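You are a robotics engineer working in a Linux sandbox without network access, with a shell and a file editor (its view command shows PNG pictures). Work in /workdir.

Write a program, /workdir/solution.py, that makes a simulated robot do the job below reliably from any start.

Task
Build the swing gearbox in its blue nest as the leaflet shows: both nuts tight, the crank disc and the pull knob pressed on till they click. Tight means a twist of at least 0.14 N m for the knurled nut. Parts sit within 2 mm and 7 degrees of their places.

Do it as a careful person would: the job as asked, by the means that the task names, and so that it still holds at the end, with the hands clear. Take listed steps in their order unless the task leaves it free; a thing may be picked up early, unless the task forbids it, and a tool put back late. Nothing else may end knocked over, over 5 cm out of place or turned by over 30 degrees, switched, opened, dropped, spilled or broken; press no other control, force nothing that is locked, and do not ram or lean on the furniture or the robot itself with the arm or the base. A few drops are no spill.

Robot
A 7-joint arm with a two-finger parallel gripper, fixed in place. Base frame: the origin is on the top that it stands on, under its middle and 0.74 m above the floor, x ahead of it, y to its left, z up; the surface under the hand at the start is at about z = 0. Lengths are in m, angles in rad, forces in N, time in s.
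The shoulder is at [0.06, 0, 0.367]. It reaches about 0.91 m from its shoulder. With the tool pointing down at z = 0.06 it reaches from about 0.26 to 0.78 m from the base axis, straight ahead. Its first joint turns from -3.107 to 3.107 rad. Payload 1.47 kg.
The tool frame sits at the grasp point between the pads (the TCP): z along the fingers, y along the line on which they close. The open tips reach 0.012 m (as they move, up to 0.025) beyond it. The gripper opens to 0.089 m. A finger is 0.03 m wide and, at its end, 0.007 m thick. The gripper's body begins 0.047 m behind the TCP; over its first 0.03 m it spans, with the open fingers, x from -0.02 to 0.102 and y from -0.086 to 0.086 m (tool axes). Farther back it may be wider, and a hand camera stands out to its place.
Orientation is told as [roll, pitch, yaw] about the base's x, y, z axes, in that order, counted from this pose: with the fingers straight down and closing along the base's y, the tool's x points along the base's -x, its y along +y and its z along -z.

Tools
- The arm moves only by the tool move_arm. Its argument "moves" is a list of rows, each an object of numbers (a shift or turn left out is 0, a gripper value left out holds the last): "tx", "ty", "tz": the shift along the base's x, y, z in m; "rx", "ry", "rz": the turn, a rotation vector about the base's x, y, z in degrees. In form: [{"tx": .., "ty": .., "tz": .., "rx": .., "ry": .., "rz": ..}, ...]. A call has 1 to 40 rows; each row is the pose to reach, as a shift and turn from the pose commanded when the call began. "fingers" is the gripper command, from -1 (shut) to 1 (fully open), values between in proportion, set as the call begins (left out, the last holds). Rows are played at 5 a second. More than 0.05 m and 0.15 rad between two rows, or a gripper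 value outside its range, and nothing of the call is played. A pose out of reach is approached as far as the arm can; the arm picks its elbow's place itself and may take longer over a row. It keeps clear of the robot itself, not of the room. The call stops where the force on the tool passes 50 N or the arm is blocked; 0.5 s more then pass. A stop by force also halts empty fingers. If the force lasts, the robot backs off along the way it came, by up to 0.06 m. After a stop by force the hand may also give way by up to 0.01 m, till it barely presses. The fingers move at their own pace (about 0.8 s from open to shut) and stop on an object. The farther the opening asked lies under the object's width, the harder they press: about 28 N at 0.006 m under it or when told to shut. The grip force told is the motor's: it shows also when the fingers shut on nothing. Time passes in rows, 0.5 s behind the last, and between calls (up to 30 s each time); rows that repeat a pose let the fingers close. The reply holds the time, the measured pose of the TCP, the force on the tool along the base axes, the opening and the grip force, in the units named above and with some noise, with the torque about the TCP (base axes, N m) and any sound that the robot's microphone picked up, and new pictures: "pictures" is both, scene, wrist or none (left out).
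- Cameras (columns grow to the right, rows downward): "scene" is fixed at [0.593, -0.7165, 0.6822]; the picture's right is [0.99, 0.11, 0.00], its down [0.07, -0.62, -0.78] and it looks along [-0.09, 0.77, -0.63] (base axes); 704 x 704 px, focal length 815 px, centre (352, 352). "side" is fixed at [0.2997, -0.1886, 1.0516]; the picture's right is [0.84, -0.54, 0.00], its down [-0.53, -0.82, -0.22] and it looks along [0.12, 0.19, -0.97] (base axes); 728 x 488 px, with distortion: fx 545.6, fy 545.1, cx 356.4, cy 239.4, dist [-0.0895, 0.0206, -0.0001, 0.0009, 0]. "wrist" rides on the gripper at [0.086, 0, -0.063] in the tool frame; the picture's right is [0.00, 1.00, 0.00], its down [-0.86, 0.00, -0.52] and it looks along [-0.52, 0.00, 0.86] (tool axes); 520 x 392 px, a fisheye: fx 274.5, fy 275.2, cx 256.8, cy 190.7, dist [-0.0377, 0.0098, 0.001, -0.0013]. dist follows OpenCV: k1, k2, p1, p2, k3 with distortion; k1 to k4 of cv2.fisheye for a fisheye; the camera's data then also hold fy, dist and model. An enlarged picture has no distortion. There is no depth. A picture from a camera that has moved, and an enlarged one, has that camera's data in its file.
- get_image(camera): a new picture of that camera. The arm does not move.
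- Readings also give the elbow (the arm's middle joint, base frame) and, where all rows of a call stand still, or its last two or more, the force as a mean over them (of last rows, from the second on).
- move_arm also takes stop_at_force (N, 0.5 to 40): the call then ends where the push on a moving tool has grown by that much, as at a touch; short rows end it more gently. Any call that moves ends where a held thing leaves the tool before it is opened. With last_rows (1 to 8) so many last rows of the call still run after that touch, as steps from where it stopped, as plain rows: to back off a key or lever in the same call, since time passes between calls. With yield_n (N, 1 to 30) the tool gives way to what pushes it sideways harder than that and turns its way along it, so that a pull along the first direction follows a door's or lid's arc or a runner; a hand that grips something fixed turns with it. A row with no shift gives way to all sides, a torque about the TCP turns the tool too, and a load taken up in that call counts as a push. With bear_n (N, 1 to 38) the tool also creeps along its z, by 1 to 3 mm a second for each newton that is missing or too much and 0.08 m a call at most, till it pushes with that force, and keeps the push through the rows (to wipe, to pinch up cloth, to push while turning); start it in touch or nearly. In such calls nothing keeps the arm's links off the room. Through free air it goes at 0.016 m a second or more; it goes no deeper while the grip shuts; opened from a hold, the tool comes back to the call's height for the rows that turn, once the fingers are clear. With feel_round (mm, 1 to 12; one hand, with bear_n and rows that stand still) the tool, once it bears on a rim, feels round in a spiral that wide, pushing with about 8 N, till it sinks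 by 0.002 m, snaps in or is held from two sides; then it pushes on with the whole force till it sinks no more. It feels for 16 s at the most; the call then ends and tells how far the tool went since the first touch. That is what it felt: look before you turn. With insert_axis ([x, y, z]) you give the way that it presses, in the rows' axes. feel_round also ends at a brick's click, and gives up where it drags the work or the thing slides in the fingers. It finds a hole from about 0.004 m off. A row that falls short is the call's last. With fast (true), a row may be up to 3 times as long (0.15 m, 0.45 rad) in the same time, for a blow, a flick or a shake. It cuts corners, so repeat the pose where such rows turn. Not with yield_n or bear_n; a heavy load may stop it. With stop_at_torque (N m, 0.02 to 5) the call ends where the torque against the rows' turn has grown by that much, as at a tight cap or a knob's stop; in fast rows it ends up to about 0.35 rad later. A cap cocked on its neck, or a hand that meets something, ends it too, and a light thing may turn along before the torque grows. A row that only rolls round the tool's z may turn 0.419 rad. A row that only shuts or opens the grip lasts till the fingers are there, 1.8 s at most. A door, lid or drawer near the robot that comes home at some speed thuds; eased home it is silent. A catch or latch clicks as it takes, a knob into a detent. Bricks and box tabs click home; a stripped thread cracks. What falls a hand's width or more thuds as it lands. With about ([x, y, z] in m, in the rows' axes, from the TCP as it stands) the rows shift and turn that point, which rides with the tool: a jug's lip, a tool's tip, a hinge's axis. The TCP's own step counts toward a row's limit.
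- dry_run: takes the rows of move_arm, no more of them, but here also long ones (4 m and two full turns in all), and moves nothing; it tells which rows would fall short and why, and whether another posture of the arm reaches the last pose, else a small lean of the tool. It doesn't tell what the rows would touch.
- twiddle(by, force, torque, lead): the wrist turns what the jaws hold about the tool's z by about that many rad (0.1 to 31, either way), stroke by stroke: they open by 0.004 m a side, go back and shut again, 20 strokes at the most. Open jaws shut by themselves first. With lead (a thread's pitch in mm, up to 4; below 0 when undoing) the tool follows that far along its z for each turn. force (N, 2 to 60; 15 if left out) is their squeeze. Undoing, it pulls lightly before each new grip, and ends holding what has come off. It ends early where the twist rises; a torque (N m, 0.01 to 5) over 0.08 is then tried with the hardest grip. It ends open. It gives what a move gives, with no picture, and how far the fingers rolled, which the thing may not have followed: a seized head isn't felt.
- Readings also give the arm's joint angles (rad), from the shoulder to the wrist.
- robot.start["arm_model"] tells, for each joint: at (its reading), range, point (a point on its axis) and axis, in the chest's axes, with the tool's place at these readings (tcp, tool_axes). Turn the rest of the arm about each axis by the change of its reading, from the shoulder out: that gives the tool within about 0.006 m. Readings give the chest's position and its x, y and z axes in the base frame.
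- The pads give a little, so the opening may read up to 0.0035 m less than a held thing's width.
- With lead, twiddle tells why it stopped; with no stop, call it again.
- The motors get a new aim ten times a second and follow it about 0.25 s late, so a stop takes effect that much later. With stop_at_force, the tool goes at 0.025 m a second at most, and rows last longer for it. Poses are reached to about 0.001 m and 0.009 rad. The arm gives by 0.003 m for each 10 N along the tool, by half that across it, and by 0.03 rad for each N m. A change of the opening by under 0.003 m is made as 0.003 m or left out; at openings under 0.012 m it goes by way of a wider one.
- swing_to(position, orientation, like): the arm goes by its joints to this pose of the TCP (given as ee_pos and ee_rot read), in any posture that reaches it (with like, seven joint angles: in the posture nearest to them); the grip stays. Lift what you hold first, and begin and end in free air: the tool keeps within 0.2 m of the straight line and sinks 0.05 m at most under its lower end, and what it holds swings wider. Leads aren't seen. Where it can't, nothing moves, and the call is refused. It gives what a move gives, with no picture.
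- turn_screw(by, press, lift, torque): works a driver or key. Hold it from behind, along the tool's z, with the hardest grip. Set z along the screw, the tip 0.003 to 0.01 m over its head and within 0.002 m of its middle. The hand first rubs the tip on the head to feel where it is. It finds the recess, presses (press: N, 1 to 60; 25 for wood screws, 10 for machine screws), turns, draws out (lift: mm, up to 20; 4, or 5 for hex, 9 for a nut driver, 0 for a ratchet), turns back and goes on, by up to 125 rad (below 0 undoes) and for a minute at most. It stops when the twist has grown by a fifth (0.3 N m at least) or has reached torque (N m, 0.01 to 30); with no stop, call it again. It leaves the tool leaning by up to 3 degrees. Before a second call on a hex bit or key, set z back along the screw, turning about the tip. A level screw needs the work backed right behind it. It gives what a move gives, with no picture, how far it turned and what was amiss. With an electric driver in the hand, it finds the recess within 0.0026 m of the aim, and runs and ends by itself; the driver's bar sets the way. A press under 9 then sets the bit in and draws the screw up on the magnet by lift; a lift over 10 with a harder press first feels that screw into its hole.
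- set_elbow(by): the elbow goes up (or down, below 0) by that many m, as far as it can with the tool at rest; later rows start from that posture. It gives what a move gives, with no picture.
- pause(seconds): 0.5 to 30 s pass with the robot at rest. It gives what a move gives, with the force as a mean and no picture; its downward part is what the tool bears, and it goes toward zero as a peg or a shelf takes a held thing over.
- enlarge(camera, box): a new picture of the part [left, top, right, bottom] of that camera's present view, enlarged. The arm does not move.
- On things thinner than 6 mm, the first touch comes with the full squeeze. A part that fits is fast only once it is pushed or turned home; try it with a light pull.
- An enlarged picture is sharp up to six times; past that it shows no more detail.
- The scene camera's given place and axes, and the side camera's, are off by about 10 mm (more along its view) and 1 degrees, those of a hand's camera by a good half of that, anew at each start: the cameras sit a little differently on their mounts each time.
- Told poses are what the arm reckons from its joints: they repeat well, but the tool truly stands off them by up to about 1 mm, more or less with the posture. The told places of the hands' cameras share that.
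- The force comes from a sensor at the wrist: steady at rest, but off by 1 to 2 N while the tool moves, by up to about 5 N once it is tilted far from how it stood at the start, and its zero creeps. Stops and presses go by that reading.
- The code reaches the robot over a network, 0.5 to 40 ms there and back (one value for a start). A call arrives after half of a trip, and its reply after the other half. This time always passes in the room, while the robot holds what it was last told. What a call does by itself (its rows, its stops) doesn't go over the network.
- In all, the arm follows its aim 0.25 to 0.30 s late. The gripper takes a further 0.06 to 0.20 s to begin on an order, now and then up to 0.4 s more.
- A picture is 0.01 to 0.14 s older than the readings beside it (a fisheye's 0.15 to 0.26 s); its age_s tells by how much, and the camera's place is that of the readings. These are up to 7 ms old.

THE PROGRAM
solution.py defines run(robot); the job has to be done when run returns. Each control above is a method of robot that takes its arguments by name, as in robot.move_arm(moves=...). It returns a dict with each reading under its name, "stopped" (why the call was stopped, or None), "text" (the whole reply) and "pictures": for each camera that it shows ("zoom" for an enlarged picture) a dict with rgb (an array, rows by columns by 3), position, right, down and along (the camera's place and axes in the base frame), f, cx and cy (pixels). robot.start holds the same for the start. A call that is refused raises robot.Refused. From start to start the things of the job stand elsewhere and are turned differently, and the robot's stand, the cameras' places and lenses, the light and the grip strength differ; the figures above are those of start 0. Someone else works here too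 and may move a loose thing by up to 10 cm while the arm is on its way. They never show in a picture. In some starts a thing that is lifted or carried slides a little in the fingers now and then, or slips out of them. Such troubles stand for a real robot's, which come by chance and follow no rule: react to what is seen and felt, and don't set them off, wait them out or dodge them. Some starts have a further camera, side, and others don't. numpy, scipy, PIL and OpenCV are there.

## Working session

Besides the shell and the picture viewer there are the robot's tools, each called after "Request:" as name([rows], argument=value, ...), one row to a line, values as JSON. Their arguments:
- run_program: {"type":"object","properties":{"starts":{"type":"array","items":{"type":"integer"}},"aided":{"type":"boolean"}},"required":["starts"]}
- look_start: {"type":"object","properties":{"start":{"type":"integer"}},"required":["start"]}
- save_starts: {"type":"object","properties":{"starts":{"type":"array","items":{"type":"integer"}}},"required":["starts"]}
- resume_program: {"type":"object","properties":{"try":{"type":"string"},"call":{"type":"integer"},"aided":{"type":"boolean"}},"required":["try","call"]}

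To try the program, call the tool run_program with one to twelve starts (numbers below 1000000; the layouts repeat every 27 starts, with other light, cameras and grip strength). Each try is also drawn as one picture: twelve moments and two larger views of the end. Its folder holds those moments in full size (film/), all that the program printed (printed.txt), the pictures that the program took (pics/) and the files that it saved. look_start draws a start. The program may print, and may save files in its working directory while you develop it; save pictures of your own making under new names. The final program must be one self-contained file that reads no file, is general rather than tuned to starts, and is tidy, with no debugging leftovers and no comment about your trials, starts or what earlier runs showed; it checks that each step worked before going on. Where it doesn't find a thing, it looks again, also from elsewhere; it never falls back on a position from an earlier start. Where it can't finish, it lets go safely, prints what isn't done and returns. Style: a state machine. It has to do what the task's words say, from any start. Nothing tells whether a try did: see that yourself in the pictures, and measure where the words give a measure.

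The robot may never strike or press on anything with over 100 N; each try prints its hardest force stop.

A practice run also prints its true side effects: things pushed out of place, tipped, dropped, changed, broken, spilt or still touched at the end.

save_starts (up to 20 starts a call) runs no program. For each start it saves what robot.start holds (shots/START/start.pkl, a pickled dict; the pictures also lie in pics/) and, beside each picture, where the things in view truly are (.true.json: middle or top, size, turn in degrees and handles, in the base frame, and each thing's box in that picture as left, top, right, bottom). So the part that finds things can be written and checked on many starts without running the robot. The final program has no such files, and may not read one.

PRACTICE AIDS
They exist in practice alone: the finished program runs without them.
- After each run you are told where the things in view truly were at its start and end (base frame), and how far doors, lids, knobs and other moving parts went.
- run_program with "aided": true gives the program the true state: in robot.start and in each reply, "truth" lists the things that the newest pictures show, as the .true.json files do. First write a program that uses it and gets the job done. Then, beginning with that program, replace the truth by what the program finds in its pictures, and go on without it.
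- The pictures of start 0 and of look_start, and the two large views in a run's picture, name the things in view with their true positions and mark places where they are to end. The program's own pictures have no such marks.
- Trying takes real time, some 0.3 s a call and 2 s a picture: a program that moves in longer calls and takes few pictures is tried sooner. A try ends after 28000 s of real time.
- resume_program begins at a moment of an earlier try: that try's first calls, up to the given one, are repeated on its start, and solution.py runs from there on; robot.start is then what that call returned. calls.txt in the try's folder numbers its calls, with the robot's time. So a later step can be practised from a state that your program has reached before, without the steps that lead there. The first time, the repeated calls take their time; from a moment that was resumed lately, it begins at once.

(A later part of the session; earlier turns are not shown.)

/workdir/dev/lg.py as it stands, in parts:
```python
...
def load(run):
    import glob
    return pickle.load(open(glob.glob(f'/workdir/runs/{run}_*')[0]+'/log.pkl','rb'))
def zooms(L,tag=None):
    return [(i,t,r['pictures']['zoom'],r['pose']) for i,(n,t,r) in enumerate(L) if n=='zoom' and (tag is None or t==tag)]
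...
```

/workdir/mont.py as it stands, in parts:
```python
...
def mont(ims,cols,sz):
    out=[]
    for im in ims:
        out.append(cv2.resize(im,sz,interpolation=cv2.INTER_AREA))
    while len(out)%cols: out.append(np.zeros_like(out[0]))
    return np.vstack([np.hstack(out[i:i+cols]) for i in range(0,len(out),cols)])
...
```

View /workdir/start0/pics/000_scene.png

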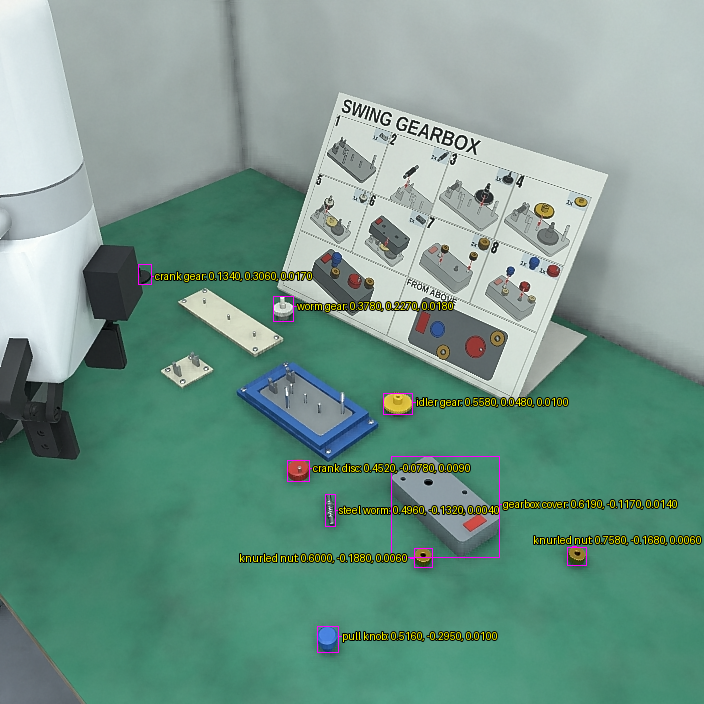

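View /workdir/view/m0.png

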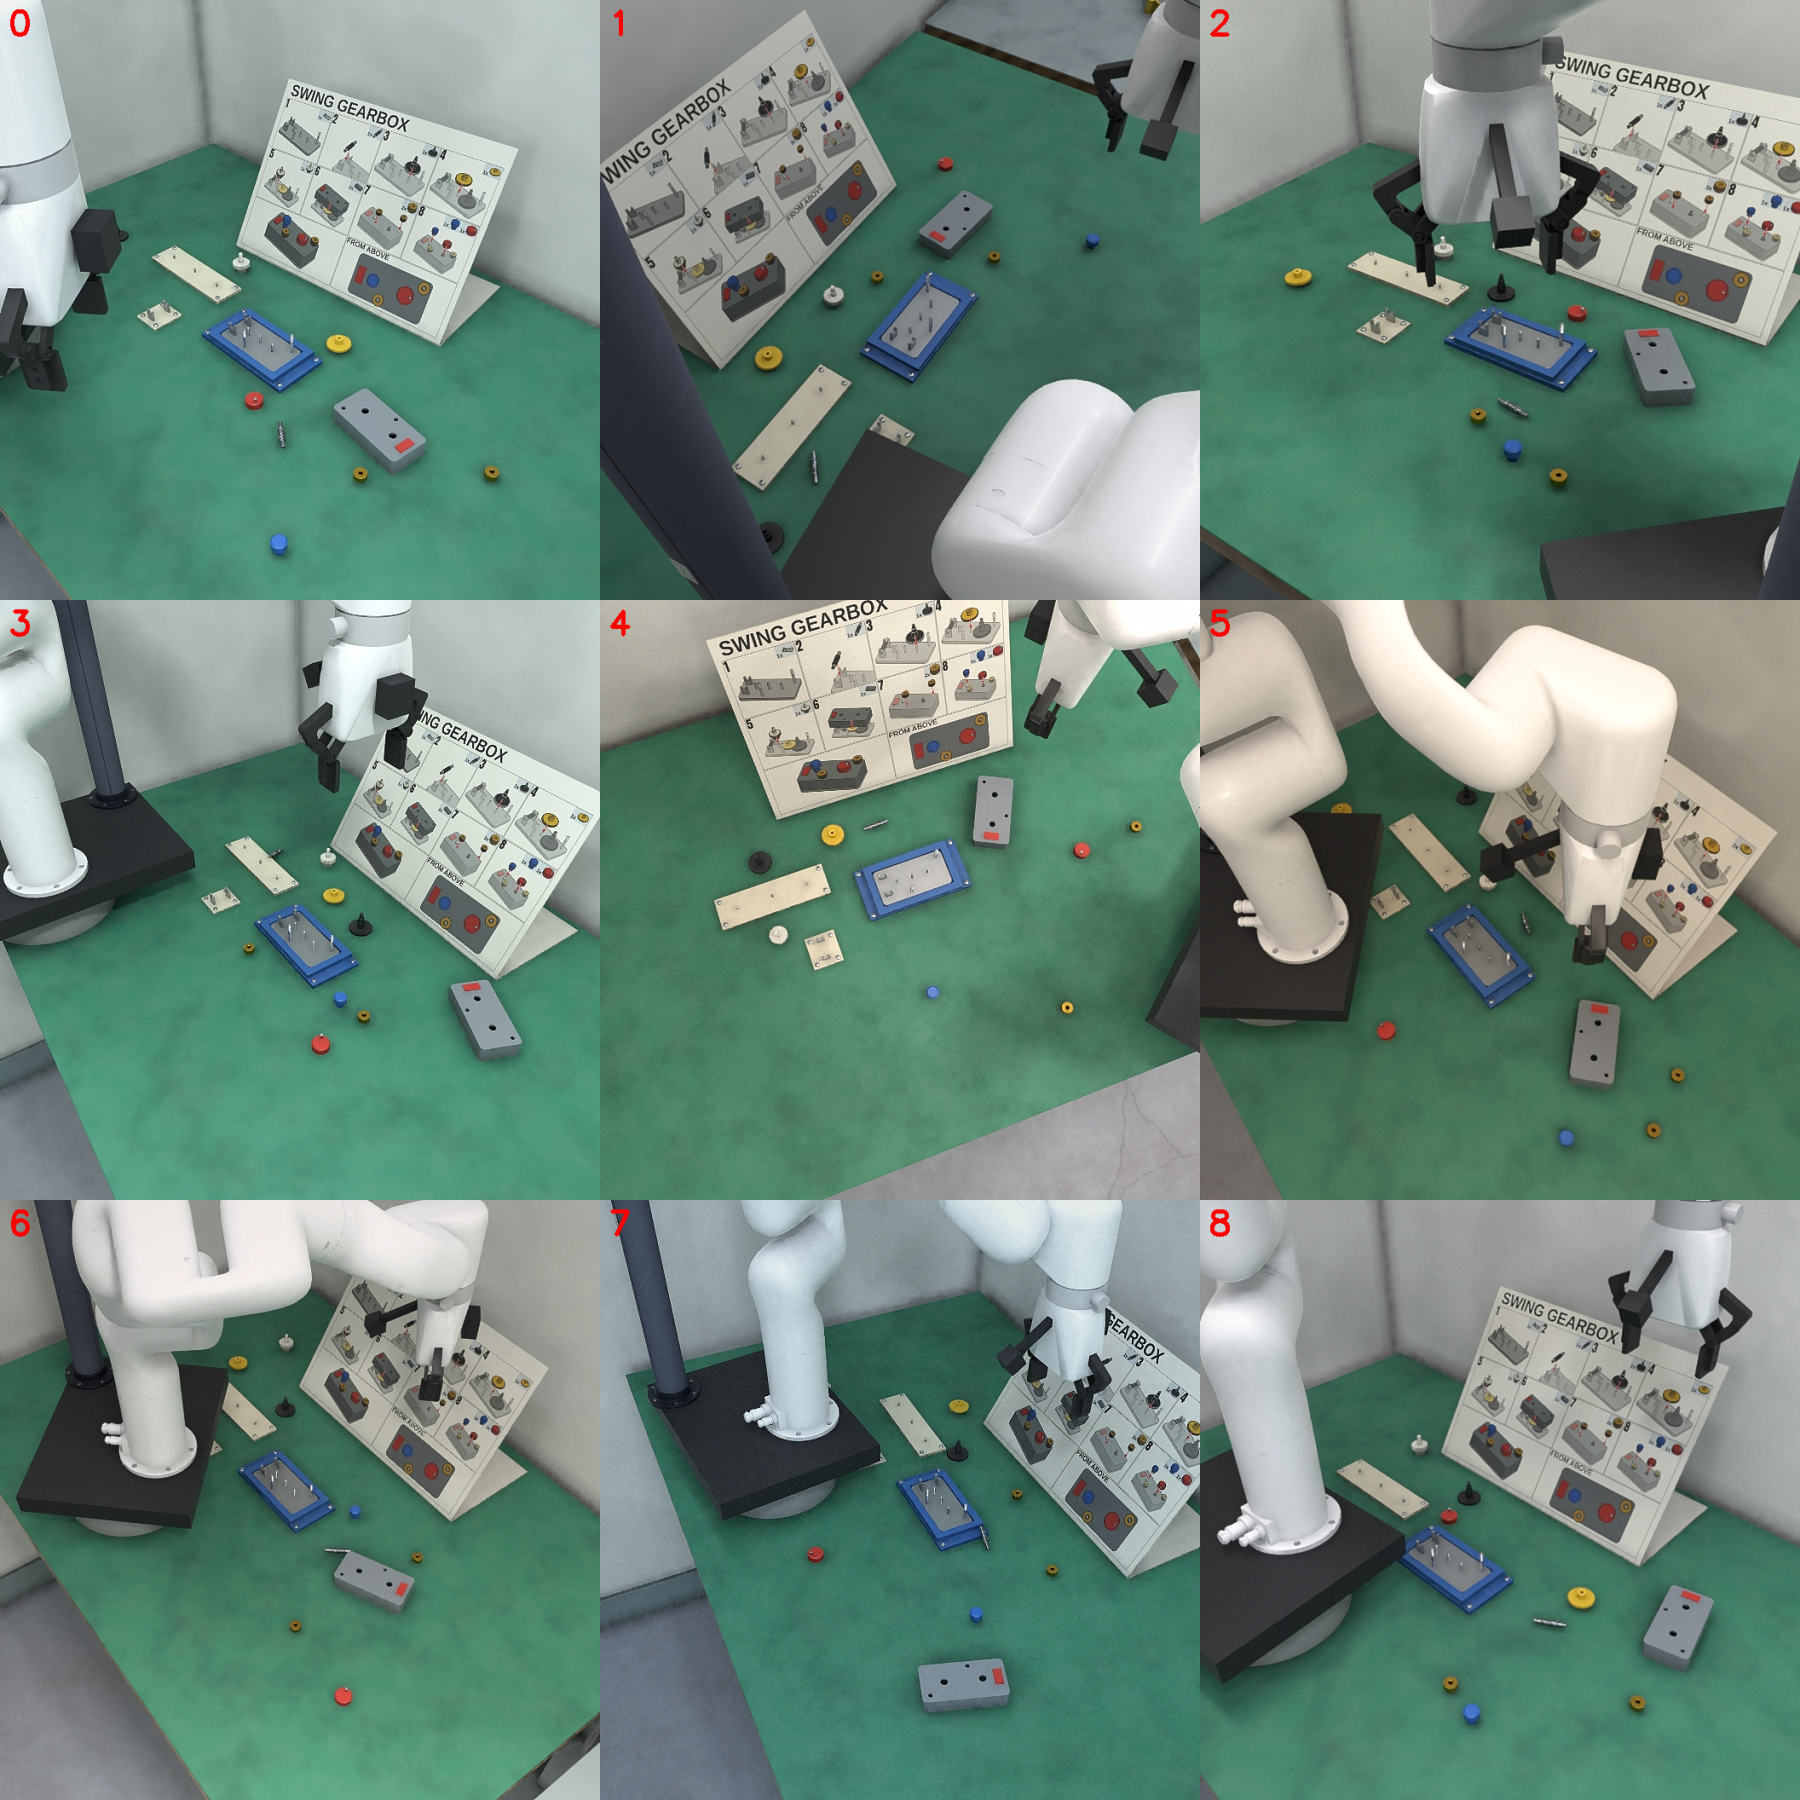

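```bash
cd /workdir; cat dev/ba0.py; cat dev/colstat.py; ls -lt view | head -30; python -c "
import json
print(json.dumps(json.load(open('shots/3/pics/000_scene.true.json')))[:3000])
import pickle
d=pickle.load(open('shots/3/start.pkl','rb'))
for k,v in d.items():
    if k!='pictures': print(k,v)
for k,v in d['pictures'].items():
    print(k,{a:b for a,b in v.items() if a!='rgb'})
"
```

```text
from dev.lg import *
from dev.base import *
from scipy.optimize import least_squares
np.set_printoptions(precision=2,suppress=True,linewidth=160)
L=load('007'); Z={i:c for i,t,c,_ in zooms(L)}
s=520/500
# (zoom index, offset in montage) and hand-read points
O={78:(0,0),79:(500,0),80:(1000,0),81:(1500,0),86:(0,500),87:(500,500),88:(1000,500),89:(1500,500),94:(0,1000),95:(500,1000),96:(1000,1000),97:(1500,1000)}
obs=[(78,'s+-',80,28),(78,'s--',449,36),(78,'s++',123,201),(78,'s-+',397,204),(78,'i+-',126,44),(78,'i--',402,51),(78,'i++',151,194),(78,'i-+',372,197),
(78,'p3',207,130),(78,'p2',265,131),(78,'p1',323,131),(78,'st1',295,57),(78,'st2',152,183),(78,'w+-',91,9),(78,'w--',437,15),(78,'w++',134,215),(78,'w-+',388,217),(78,'f+-',64,11),(78,'f--',465,17),
(79,'st1',554,71),(79,'p1',632,284),(79,'i--',865,52),(79,'i-+',759,462),(79,'s-+',840,488),
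(80,'p2',1168,237),(80,'p1',1350,240),(80,'st1',1264,11),(81,'p3',1905,215),(81,'st2',1745,374),(81,'s++',1661,428),(81,'w++',1702,466),(81,'i++',1748,405),
(86,'s+-',71,669),(86,'s--',454,673),(86,'i+-',123,690),(86,'i--',401,693),(86,'st1',287,767),(86,'st2',166,797),(86,'p3',208,750),(86,'p2',262,751),(86,'p1',317,752),(86,'w+-',82,672),(86,'w--',443,676),(86,'f+-',51,654),(86,'f--',476,658),
(87,'p1',627,785),(87,'st1',521,857),(88,'p2',1160,795),(88,'st1',1253,864),(88,'p1',1361,796),(89,'p3',1900,718),(89,'st2',1738,913),(89,'w++',1648,752),
(94,'s++',155,1068),(94,'s+-',376,1069),(94,'w++',142,1101),(94,'w+-',387,1101),(94,'i++',181,1129),(94,'i+-',348,1130),(94,'st2',207,1216),(94,'st1',309,1297),(94,'p3',261,1216),(94,'f++',132,1043),(94,'f+-',399,1045),
(95,'p2',787,1098),(95,'p1',782,1215),(96,'p3',1225,1058),(96,'p2',1219,1201),(96,'p1',1214,1311),(96,'st1',1411,1381),(97,'st2',1721,1358),(97,'p3',1889,1352),(97,'w++',1524,1004),(97,'i++',1641,1088),
(79,'c1',756,149),(79,'c2',835,150),(87,'c1',759,766),(87,'c2',874,757),]
obs=obs[:-4]
names=sorted(set(o[1] for o in obs))
def cam(c,d):
    C=np.array([c['right'],c['down'],c['along']]).T
    C2=C@Rot.from_rotvec(d[3:]).as_matrix()
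    o=dict(c); o['position']=c['position']+C@d[:3]; o['right'],o['down'],o['along']=C2.T
    return o
def res(x):
    r=[]
    for i,n,u,v in obs:
        X=x[6+3*names.index(n):][:3]
        r.append(project(cam(Z[i],x[:6]),X)[0]-(np.array([u,v])-O[i])*s)
    P=x[6:].reshape(-1,3)
    return np.r_[np.ravel(r),(P[names.index('st1'),2]-0.047)*1e4,(P[names.index('st2'),2]-0.047)*1e4]
x=np.r_[np.zeros(6),np.tile([0.336,0.302,0.02],len(names))]
o=least_squares(res,x,loss='soft_l1',f_scale=2,x_scale=1e-3)
print(o.x[:3]*1e3,np.degrees(o.x[3:6]),np.sqrt(np.mean(o.fun**2)))
for n,p in zip(names,o.x[6:].reshape(-1,3)): print(n,(p-[0.336,0.302,0])*1e3)
np.save('dev/delta007.npy',o.x[:6])
import pickle,json,cv2,numpy as np
from dev.base import *
np.set_printoptions(precision=2,suppress=True,linewidth=170)
def logc(rgb):
    l=np.log(rgb.astype(np.float32)+6); return np.stack([l[...,0]-l[...,1],l[...,2]-l[...,1],l[...,1]],-1)
S={}
for s in range(40):
    d=pickle.load(open(f'shots/{s}/start.pkl','rb'))
    for c in ('scene','side','wrist'):
        P=d['pictures'][c]; L=logc(cv2.GaussianBlur(P['rgb'],(0,0),0.7))
        g=(L[...,0]<-0.25)&(L[...,1]<0.0)&(L[...,2]>3.5)
        m=np.median(L[g],0); 
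        S.setdefault('mat '+c,[]).append(m)
        S.setdefault('matspread',[]).append(np.percentile(np.abs(L[g]-m),95,axis=0))
        if c!='scene': continue
        for t in json.load(open(f'shots/{s}/pics/000_{c}.true.json'))['things']:
            b=t['box']; n=t['name']
            if n in('gearbox leaflet',): continue
            x,y=(b[0]+b[2])//2,(b[1]+b[3])//2; r=max(1,min(b[2]-b[0],b[3]-b[1])//4)
            p=L[y-r:y+r+1,x-r:x+r+1].reshape(-1,3)
            if len(p): S.setdefault(n,[]).append(np.median(p,0)-m)
for k,v in S.items():
    v=np.array(v); print(f'{k:15s}',len(v),*[np.percentile(v[:,i],[2,20,50,80,98]) for i in range(3)])
total 18824
-rw-r--r-- 1 agent agent 3284814 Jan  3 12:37 a.png
-rw-r--r-- 1 agent agent 1390377 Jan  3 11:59 b.png
-rw-r--r-- 1 agent agent 2120652 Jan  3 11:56 c.png
-rw-r--r-- 1 agent agent 4150684 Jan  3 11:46 m2.png
-rw-r--r-- 1 agent agent 4268044 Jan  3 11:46 m1.png
-rw-r--r-- 1 agent agent 4050072 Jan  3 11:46 m0.png
{"time_s": 0.0, "things": [{"name": "crank gear", "centre": [0.356, 0.399, 0.017], "size": [0.037, 0.037, 0.034], "yaw": -80.0, "tilt": 0, "foot_top_z": [0.0, 0.034], "box": [409, 367, 437, 395]}, {"name": "idler gear", "centre": [0.27, 0.407, 0.01], "size": [0.035, 0.035, 0.019], "yaw": 132.0, "tilt": 0, "foot_top_z": [0.0, 0.019], "box": [379, 338, 404, 356]}, {"name": "worm gear", "centre": [0.183, 0.457, 0.018], "size": [0.027, 0.027, 0.036], "yaw": -171.0, "tilt": 0, "foot_top_z": [0.0, 0.036], "box": [376, 291, 394, 314]}, {"name": "steel worm", "centre": [0.105, 0.392, 0.006], "size": [0.009, 0.042, 0.009], "yaw": -159.0, "tilt": 10, "foot_top_z": [-0.002, 0.015], "box": [315, 291, 333, 303]}, {"name": "gearbox cover", "centre": [0.607, 0.417, 0.014], "size": [0.116, 0.058, 0.027], "yaw": -23.0, "tilt":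 0, "foot_top_z": [0.0, 0.027], "box": [526, 446, 612, 541]}, {"name": "knurled nut", "centre": [0.509, 0.285, 0.006], "size": [0.017, 0.017, 0.012], "yaw": -176.0, "tilt": 0, "foot_top_z": [0.0, 0.012], "box": [419, 482, 435, 498]}, {"name": "knurled nut", "centre": [0.301, 0.22, 0.006], "size": [0.017, 0.017, 0.012], "yaw": -22.0, "tilt": 0, "foot_top_z": [0.0, 0.012], "box": [286, 403, 299, 416]}, {"name": "crank disc", "centre": [0.513, 0.208, 0.009], "size": [0.025, 0.025, 0.018], "yaw": 137.0, "tilt": 0, "foot_top_z": [0.0, 0.018], "box": [365, 509, 387, 534]}, {"name": "pull knob", "centre": [0.468, 0.274, 0.01], "size": [0.019, 0.019, 0.02], "yaw": -165.0, "tilt": 0, "foot_top_z": [0.0, 0.02], "box": [392, 460, 407, 479]}, {"name": "gearbox plate", "centre": [0.336, 0.302, 0.028], "size": [0.116, 0.058, 0.039], "yaw": 0.0, "tilt": 0, "foot_top_z": [0.008, 0.047], "box": [318, 362, 398, 432]}, {"name": "gearbox leaflet", "centre": [0.351, 0.589, 0.133], "size": [0.42, 0.193, 0.265], "yaw": 0.0, "tilt": 0, "foot_top_z": [0.0, 0.265], "box": [387, 124, 704, 447]}]}
stopped None
text clock: 0.0
ee_pos: [0.4227, 0.3266, 0.3458]
ee_rot: [0.0, 0.0, 0.002]
wrist_force: [0.0, 0.0, 0.0]
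ft_torque: [0.0, 0.0, 0.0]
opening: 0.0889
gripper_force: 0.2
joint angles: [0.609, 0.049, 0.126, 1.929, -0.007, 1.162, -2.403]
elbow: [0.111, 0.044, 0.6571]
chest position: [0.0001, -0.0001, 0.367]
chest axes: [[1.0, 0.0004, 0.0], [-0.0004, 1.0, 0.0], [0.0, 0.0, 1.0]]
clock 0.0
ee_pos [0.4227, 0.3266, 0.3458]
ee_rot [0.0, 0.0, 0.002]
wrist_force [0.0, 0.0, 0.0]
ft_torque [0.0, 0.0, 0.0]
opening 0.0889
gripper_force 0.2
joint angles [0.609, 0.049, 0.126, 1.929, -0.007, 1.162, -2.403]
elbow [0.111, 0.044, 0.6571]
chest position [0.0001, -0.0001, 0.367]
chest axes [[1.0, 0.0004, 0.0], [-0.0004, 1.0, 0.0], [0.0, 0.0, 1.0]]
arm_model {'at': [0.60982, 0.04939, 0.12584, 1.92946, -0.00663, 1.16309, -2.40419], 'range': [[-3.05433, 3.05433], [-2.02458, 2.05949], [-3.05433, 3.05433], [-0.05236, 3.15905], [-3.05433, 3.05433], [-1.65806, 3.10669], [-3.05433, 3.05433]], 'point': [[0.06, 0.0, 0.0], [0.06, 0.0, 0.0], [0.0719, 0.0083, 0.2927], [0.1107, 0.0435, 0.2901], [0.3664, 0.2754, 0.2255], [0.3664, 0.2754, 0.2255], [0.4226, 0.3265, 0.1285]], 'axis': [[0.0, 0.0, 1.0], [-0.5727, 0.8198, 0.0], [0.0405, 0.0283, 0.9988], [-0.671, 0.7415, 0.0062], [0.6791, 0.6178, -0.3964], [-0.6729, 0.7397, 0.0], [0.0001, 0.0001, -1.0]], 'slides': [False, False, False, False, False, False, False], 'tcp': [0.4226, 0.3265, -0.0213], 'tool_axes': [[-1.0, -0.0007, -0.0001], [-0.0007, 1.0, 0.0001], [0.0001, 0.0001, -1.0]]}
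scene {'position': array([ 0.9483, -0.1081,  0.7057]), 'right': array([0.5445, 0.8387, 0.    ]), 'down': array([ 0.538 , -0.3493, -0.7672]), 'along': array([-0.6434,  0.4178, -0.6415]), 'f': 737.7, 'cx': 352.0, 'cy': 352.0, 'age_s': 0.046}
wrist {'position': array([0.336 , 0.3274, 0.4095]), 'right': array([-0.0019,  1.    ,  0.0016]), 'down': array([8.561e-01, 7.000e-04, 5.169e-01]), 'along': array([ 0.5169,  0.0024, -0.8561]), 'f': 274.5, 'cx': 256.8, 'cy': 190.7, 'fy': 275.2, 'dist': array([-0.0377,  0.0098,  0.001 , -0.0013]), 'model': 'fisheye', 'age_s': 0.197}
side {'position': array([ 0.3407, -0.0065,  1.3503]), 'right': array([ 0.9868, -0.1617,  0.    ]), 'down': array([-0.1587, -0.9684, -0.1924]), 'along': array([ 0.0311,  0.1898, -0.9813]), 'f': 612.8, 'cx': 356.4, 'cy': 239.4, 'fy': 612.2, 'dist': array([-0.0895,  0.0206, -0.0001,  0.0009,  0.    ]), 'model': 'radial', 'age_s': 0.051}
```

View /workdir/view/m1.png

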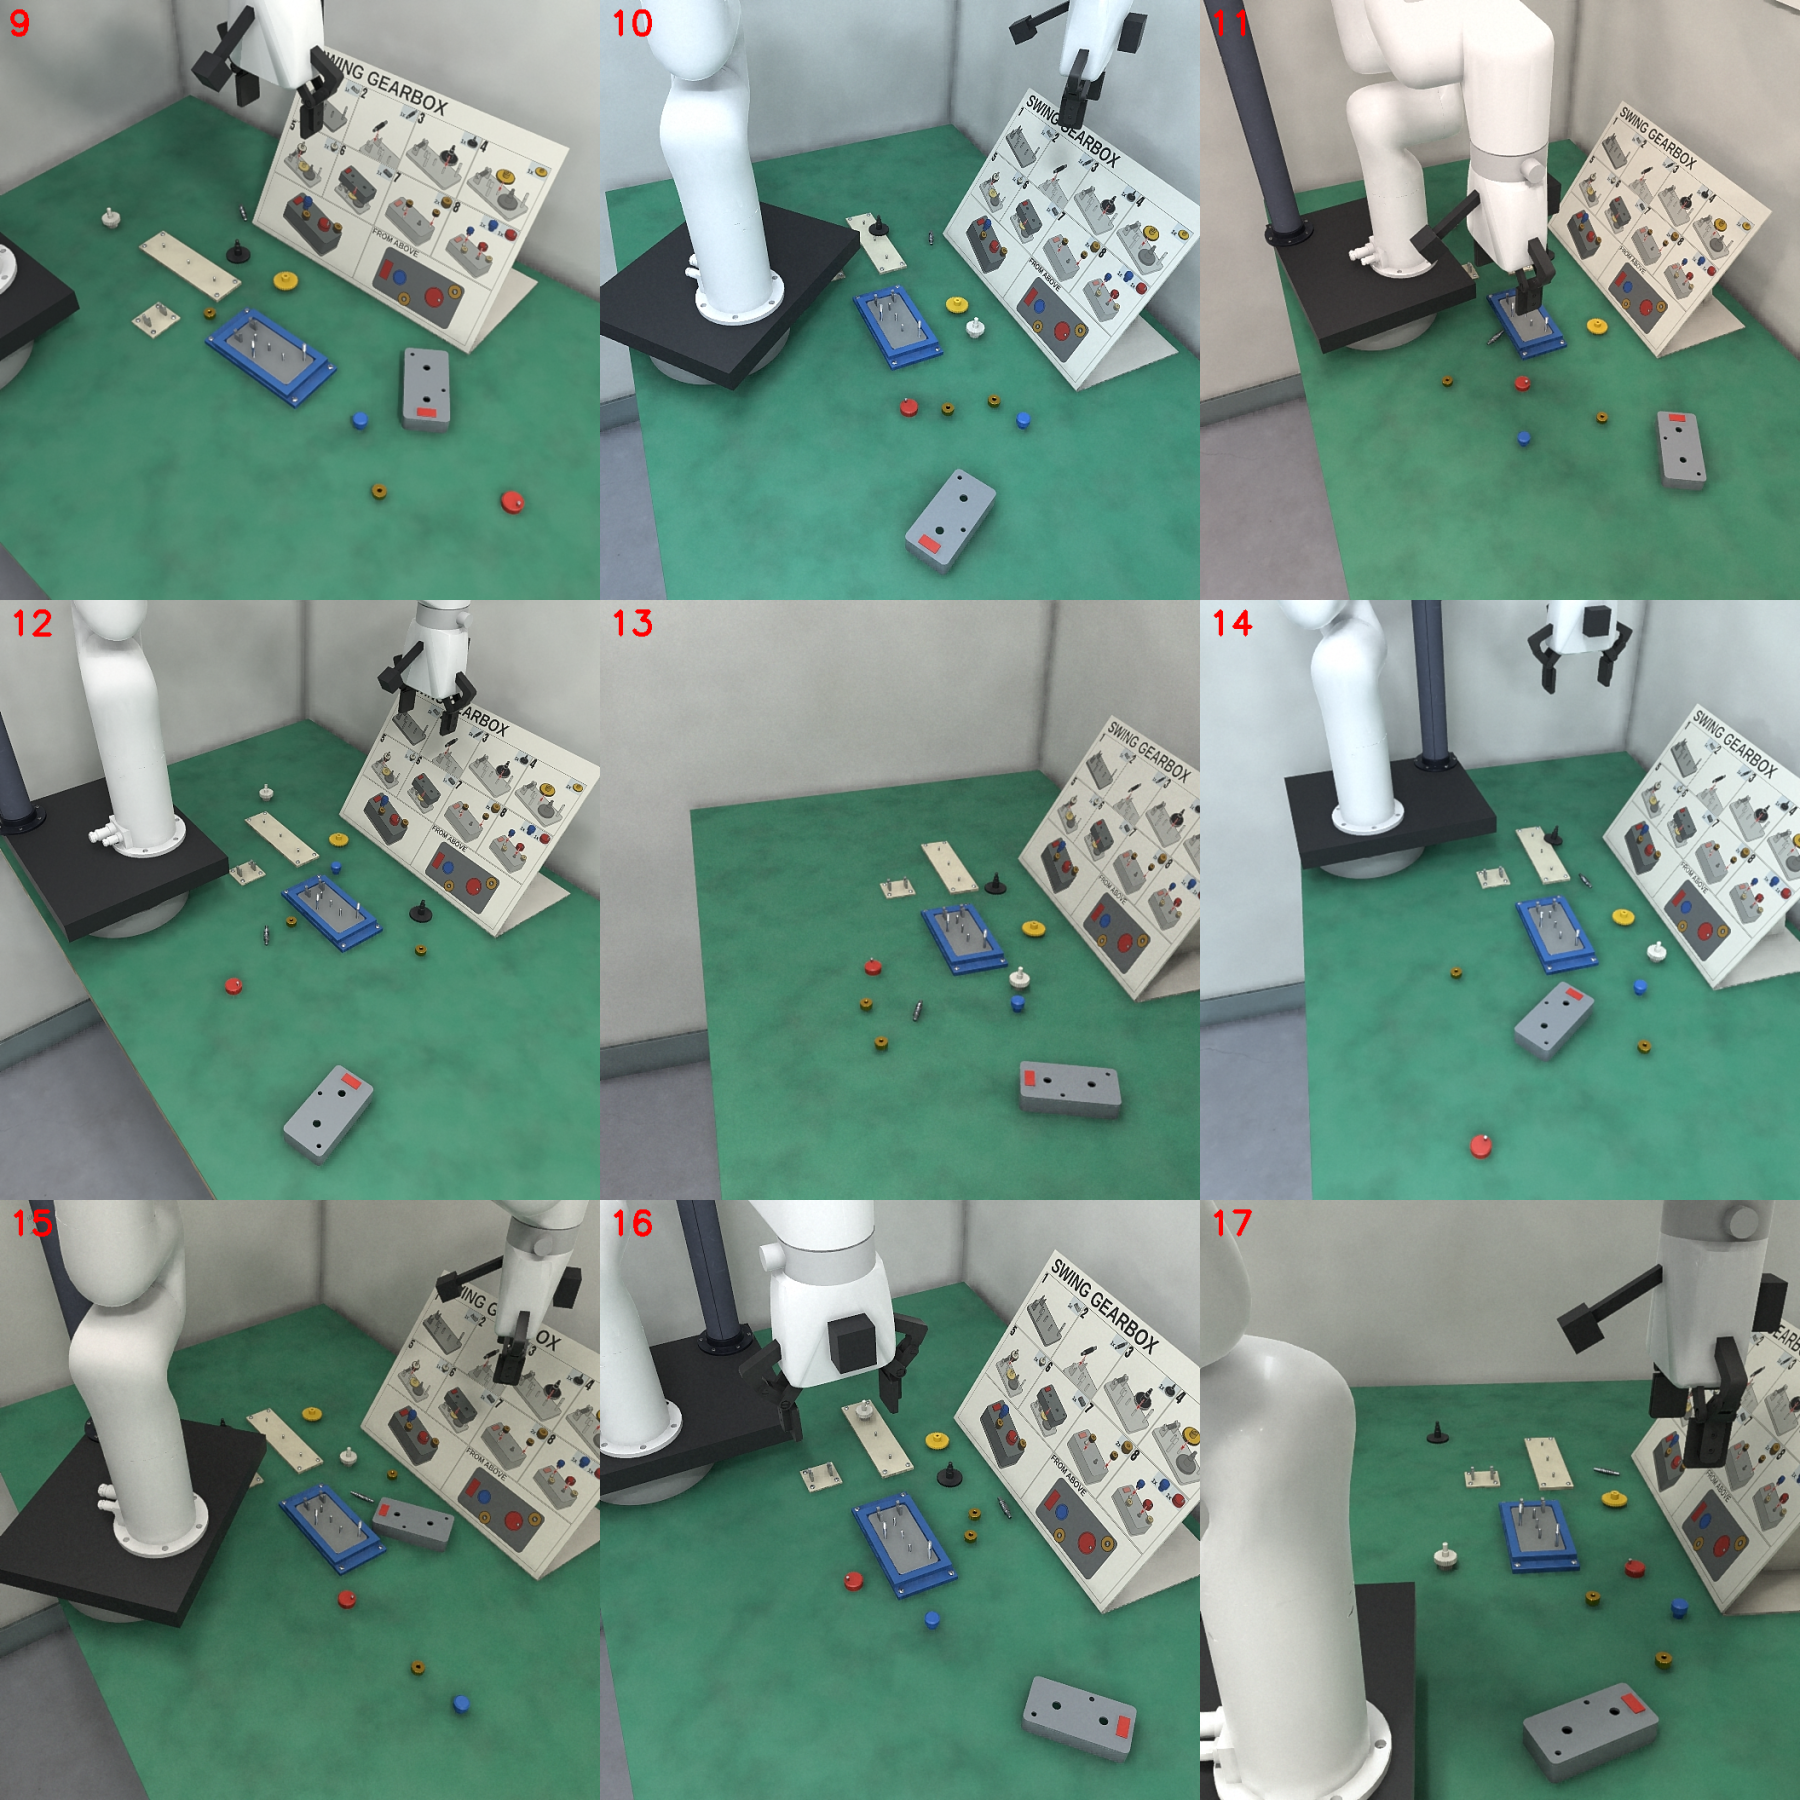

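View /workdir/view/m2.png

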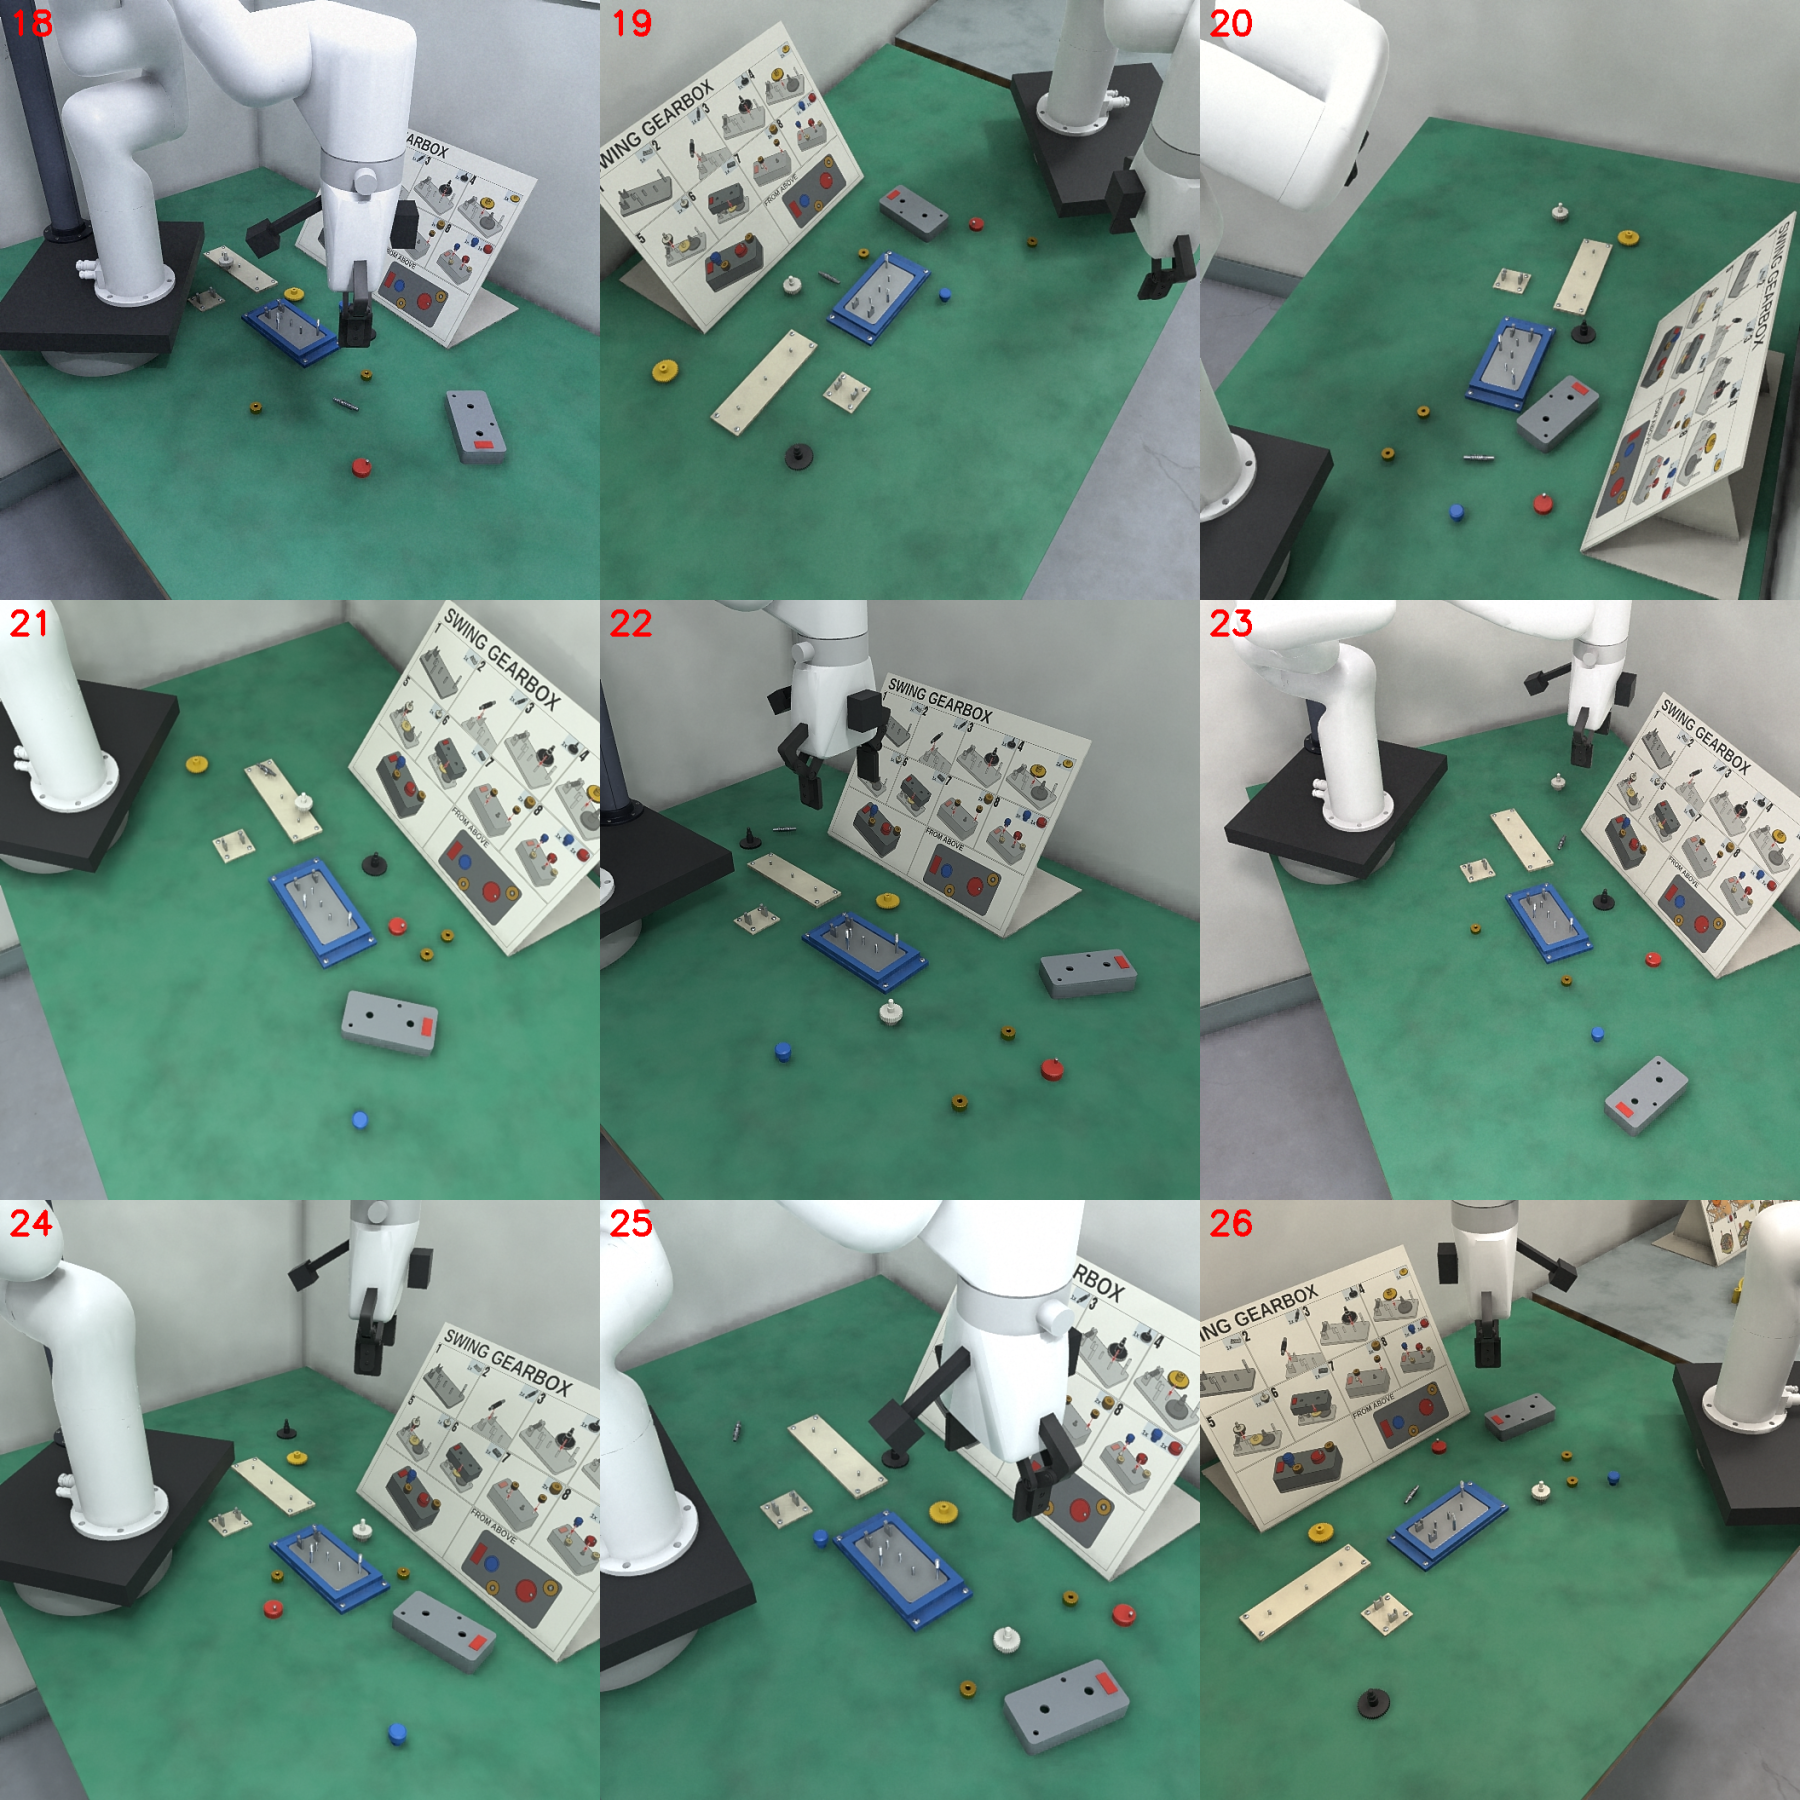

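```bash
cd /workdir; python -c "
from dev.lg import *
L=load('009'); Z=zooms(L)
print([(i,t) for i,t,_,_ in Z])
ims=[]
for i,t,c,_ in Z:
    im=bgr(c); cv2.putText(im,f'{i} {t}',(5,25),0,0.8,(255,0,255),2); ims.append(im)
cv2.imwrite('view/a.png',mont(ims[:20],5,(400,400)))
cv2.imwrite('view/b.png',mont(ims[20:],5,(400,400)))
"
```

```text
[(11, 'held steel worm'), (15, 'hover plate'), (16, 'hover steel worm'), (21, 'after steel worm'), (30, 'held crank gear'), (34, 'hover plate'), (35, 'hover crank gear'), (40, 'after crank gear'), (49, 'held idler gear'), (53, 'hover plate'), (54, 'hover idler gear'), (60, 'after idler gear'), (69, 'held worm gear'), (73, 'hover plate'), (74, 'hover worm gear'), (80, 'after worm gear'), (89, 'held gearbox cover'), (93, 'hover plate'), (94, 'hover gearbox cover'), (99, 'after gearbox cover'), (108, 'held knurled nut'), (112, 'hover plate'), (113, 'hover nut'), (117, 'tw'), (120, 'tw'), (123, 'tw'), (133, 'held knurled nut'), (137, 'hover plate'), (138, 'hover nut'), (142, 'tw'), (145, 'tw'), (148, 'tw'), (158, 'held pull knob'), (162, 'hover plate'), (163, 'hover pull knob'), (173, 'pressed pull knob'), (177, 'after pull knob'), (186, 'held crank disc'), (190, 'hover plate'), (191, 'hover crank disc'), (201, 'pressed crank disc'), (205, 'after crank disc')]
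```

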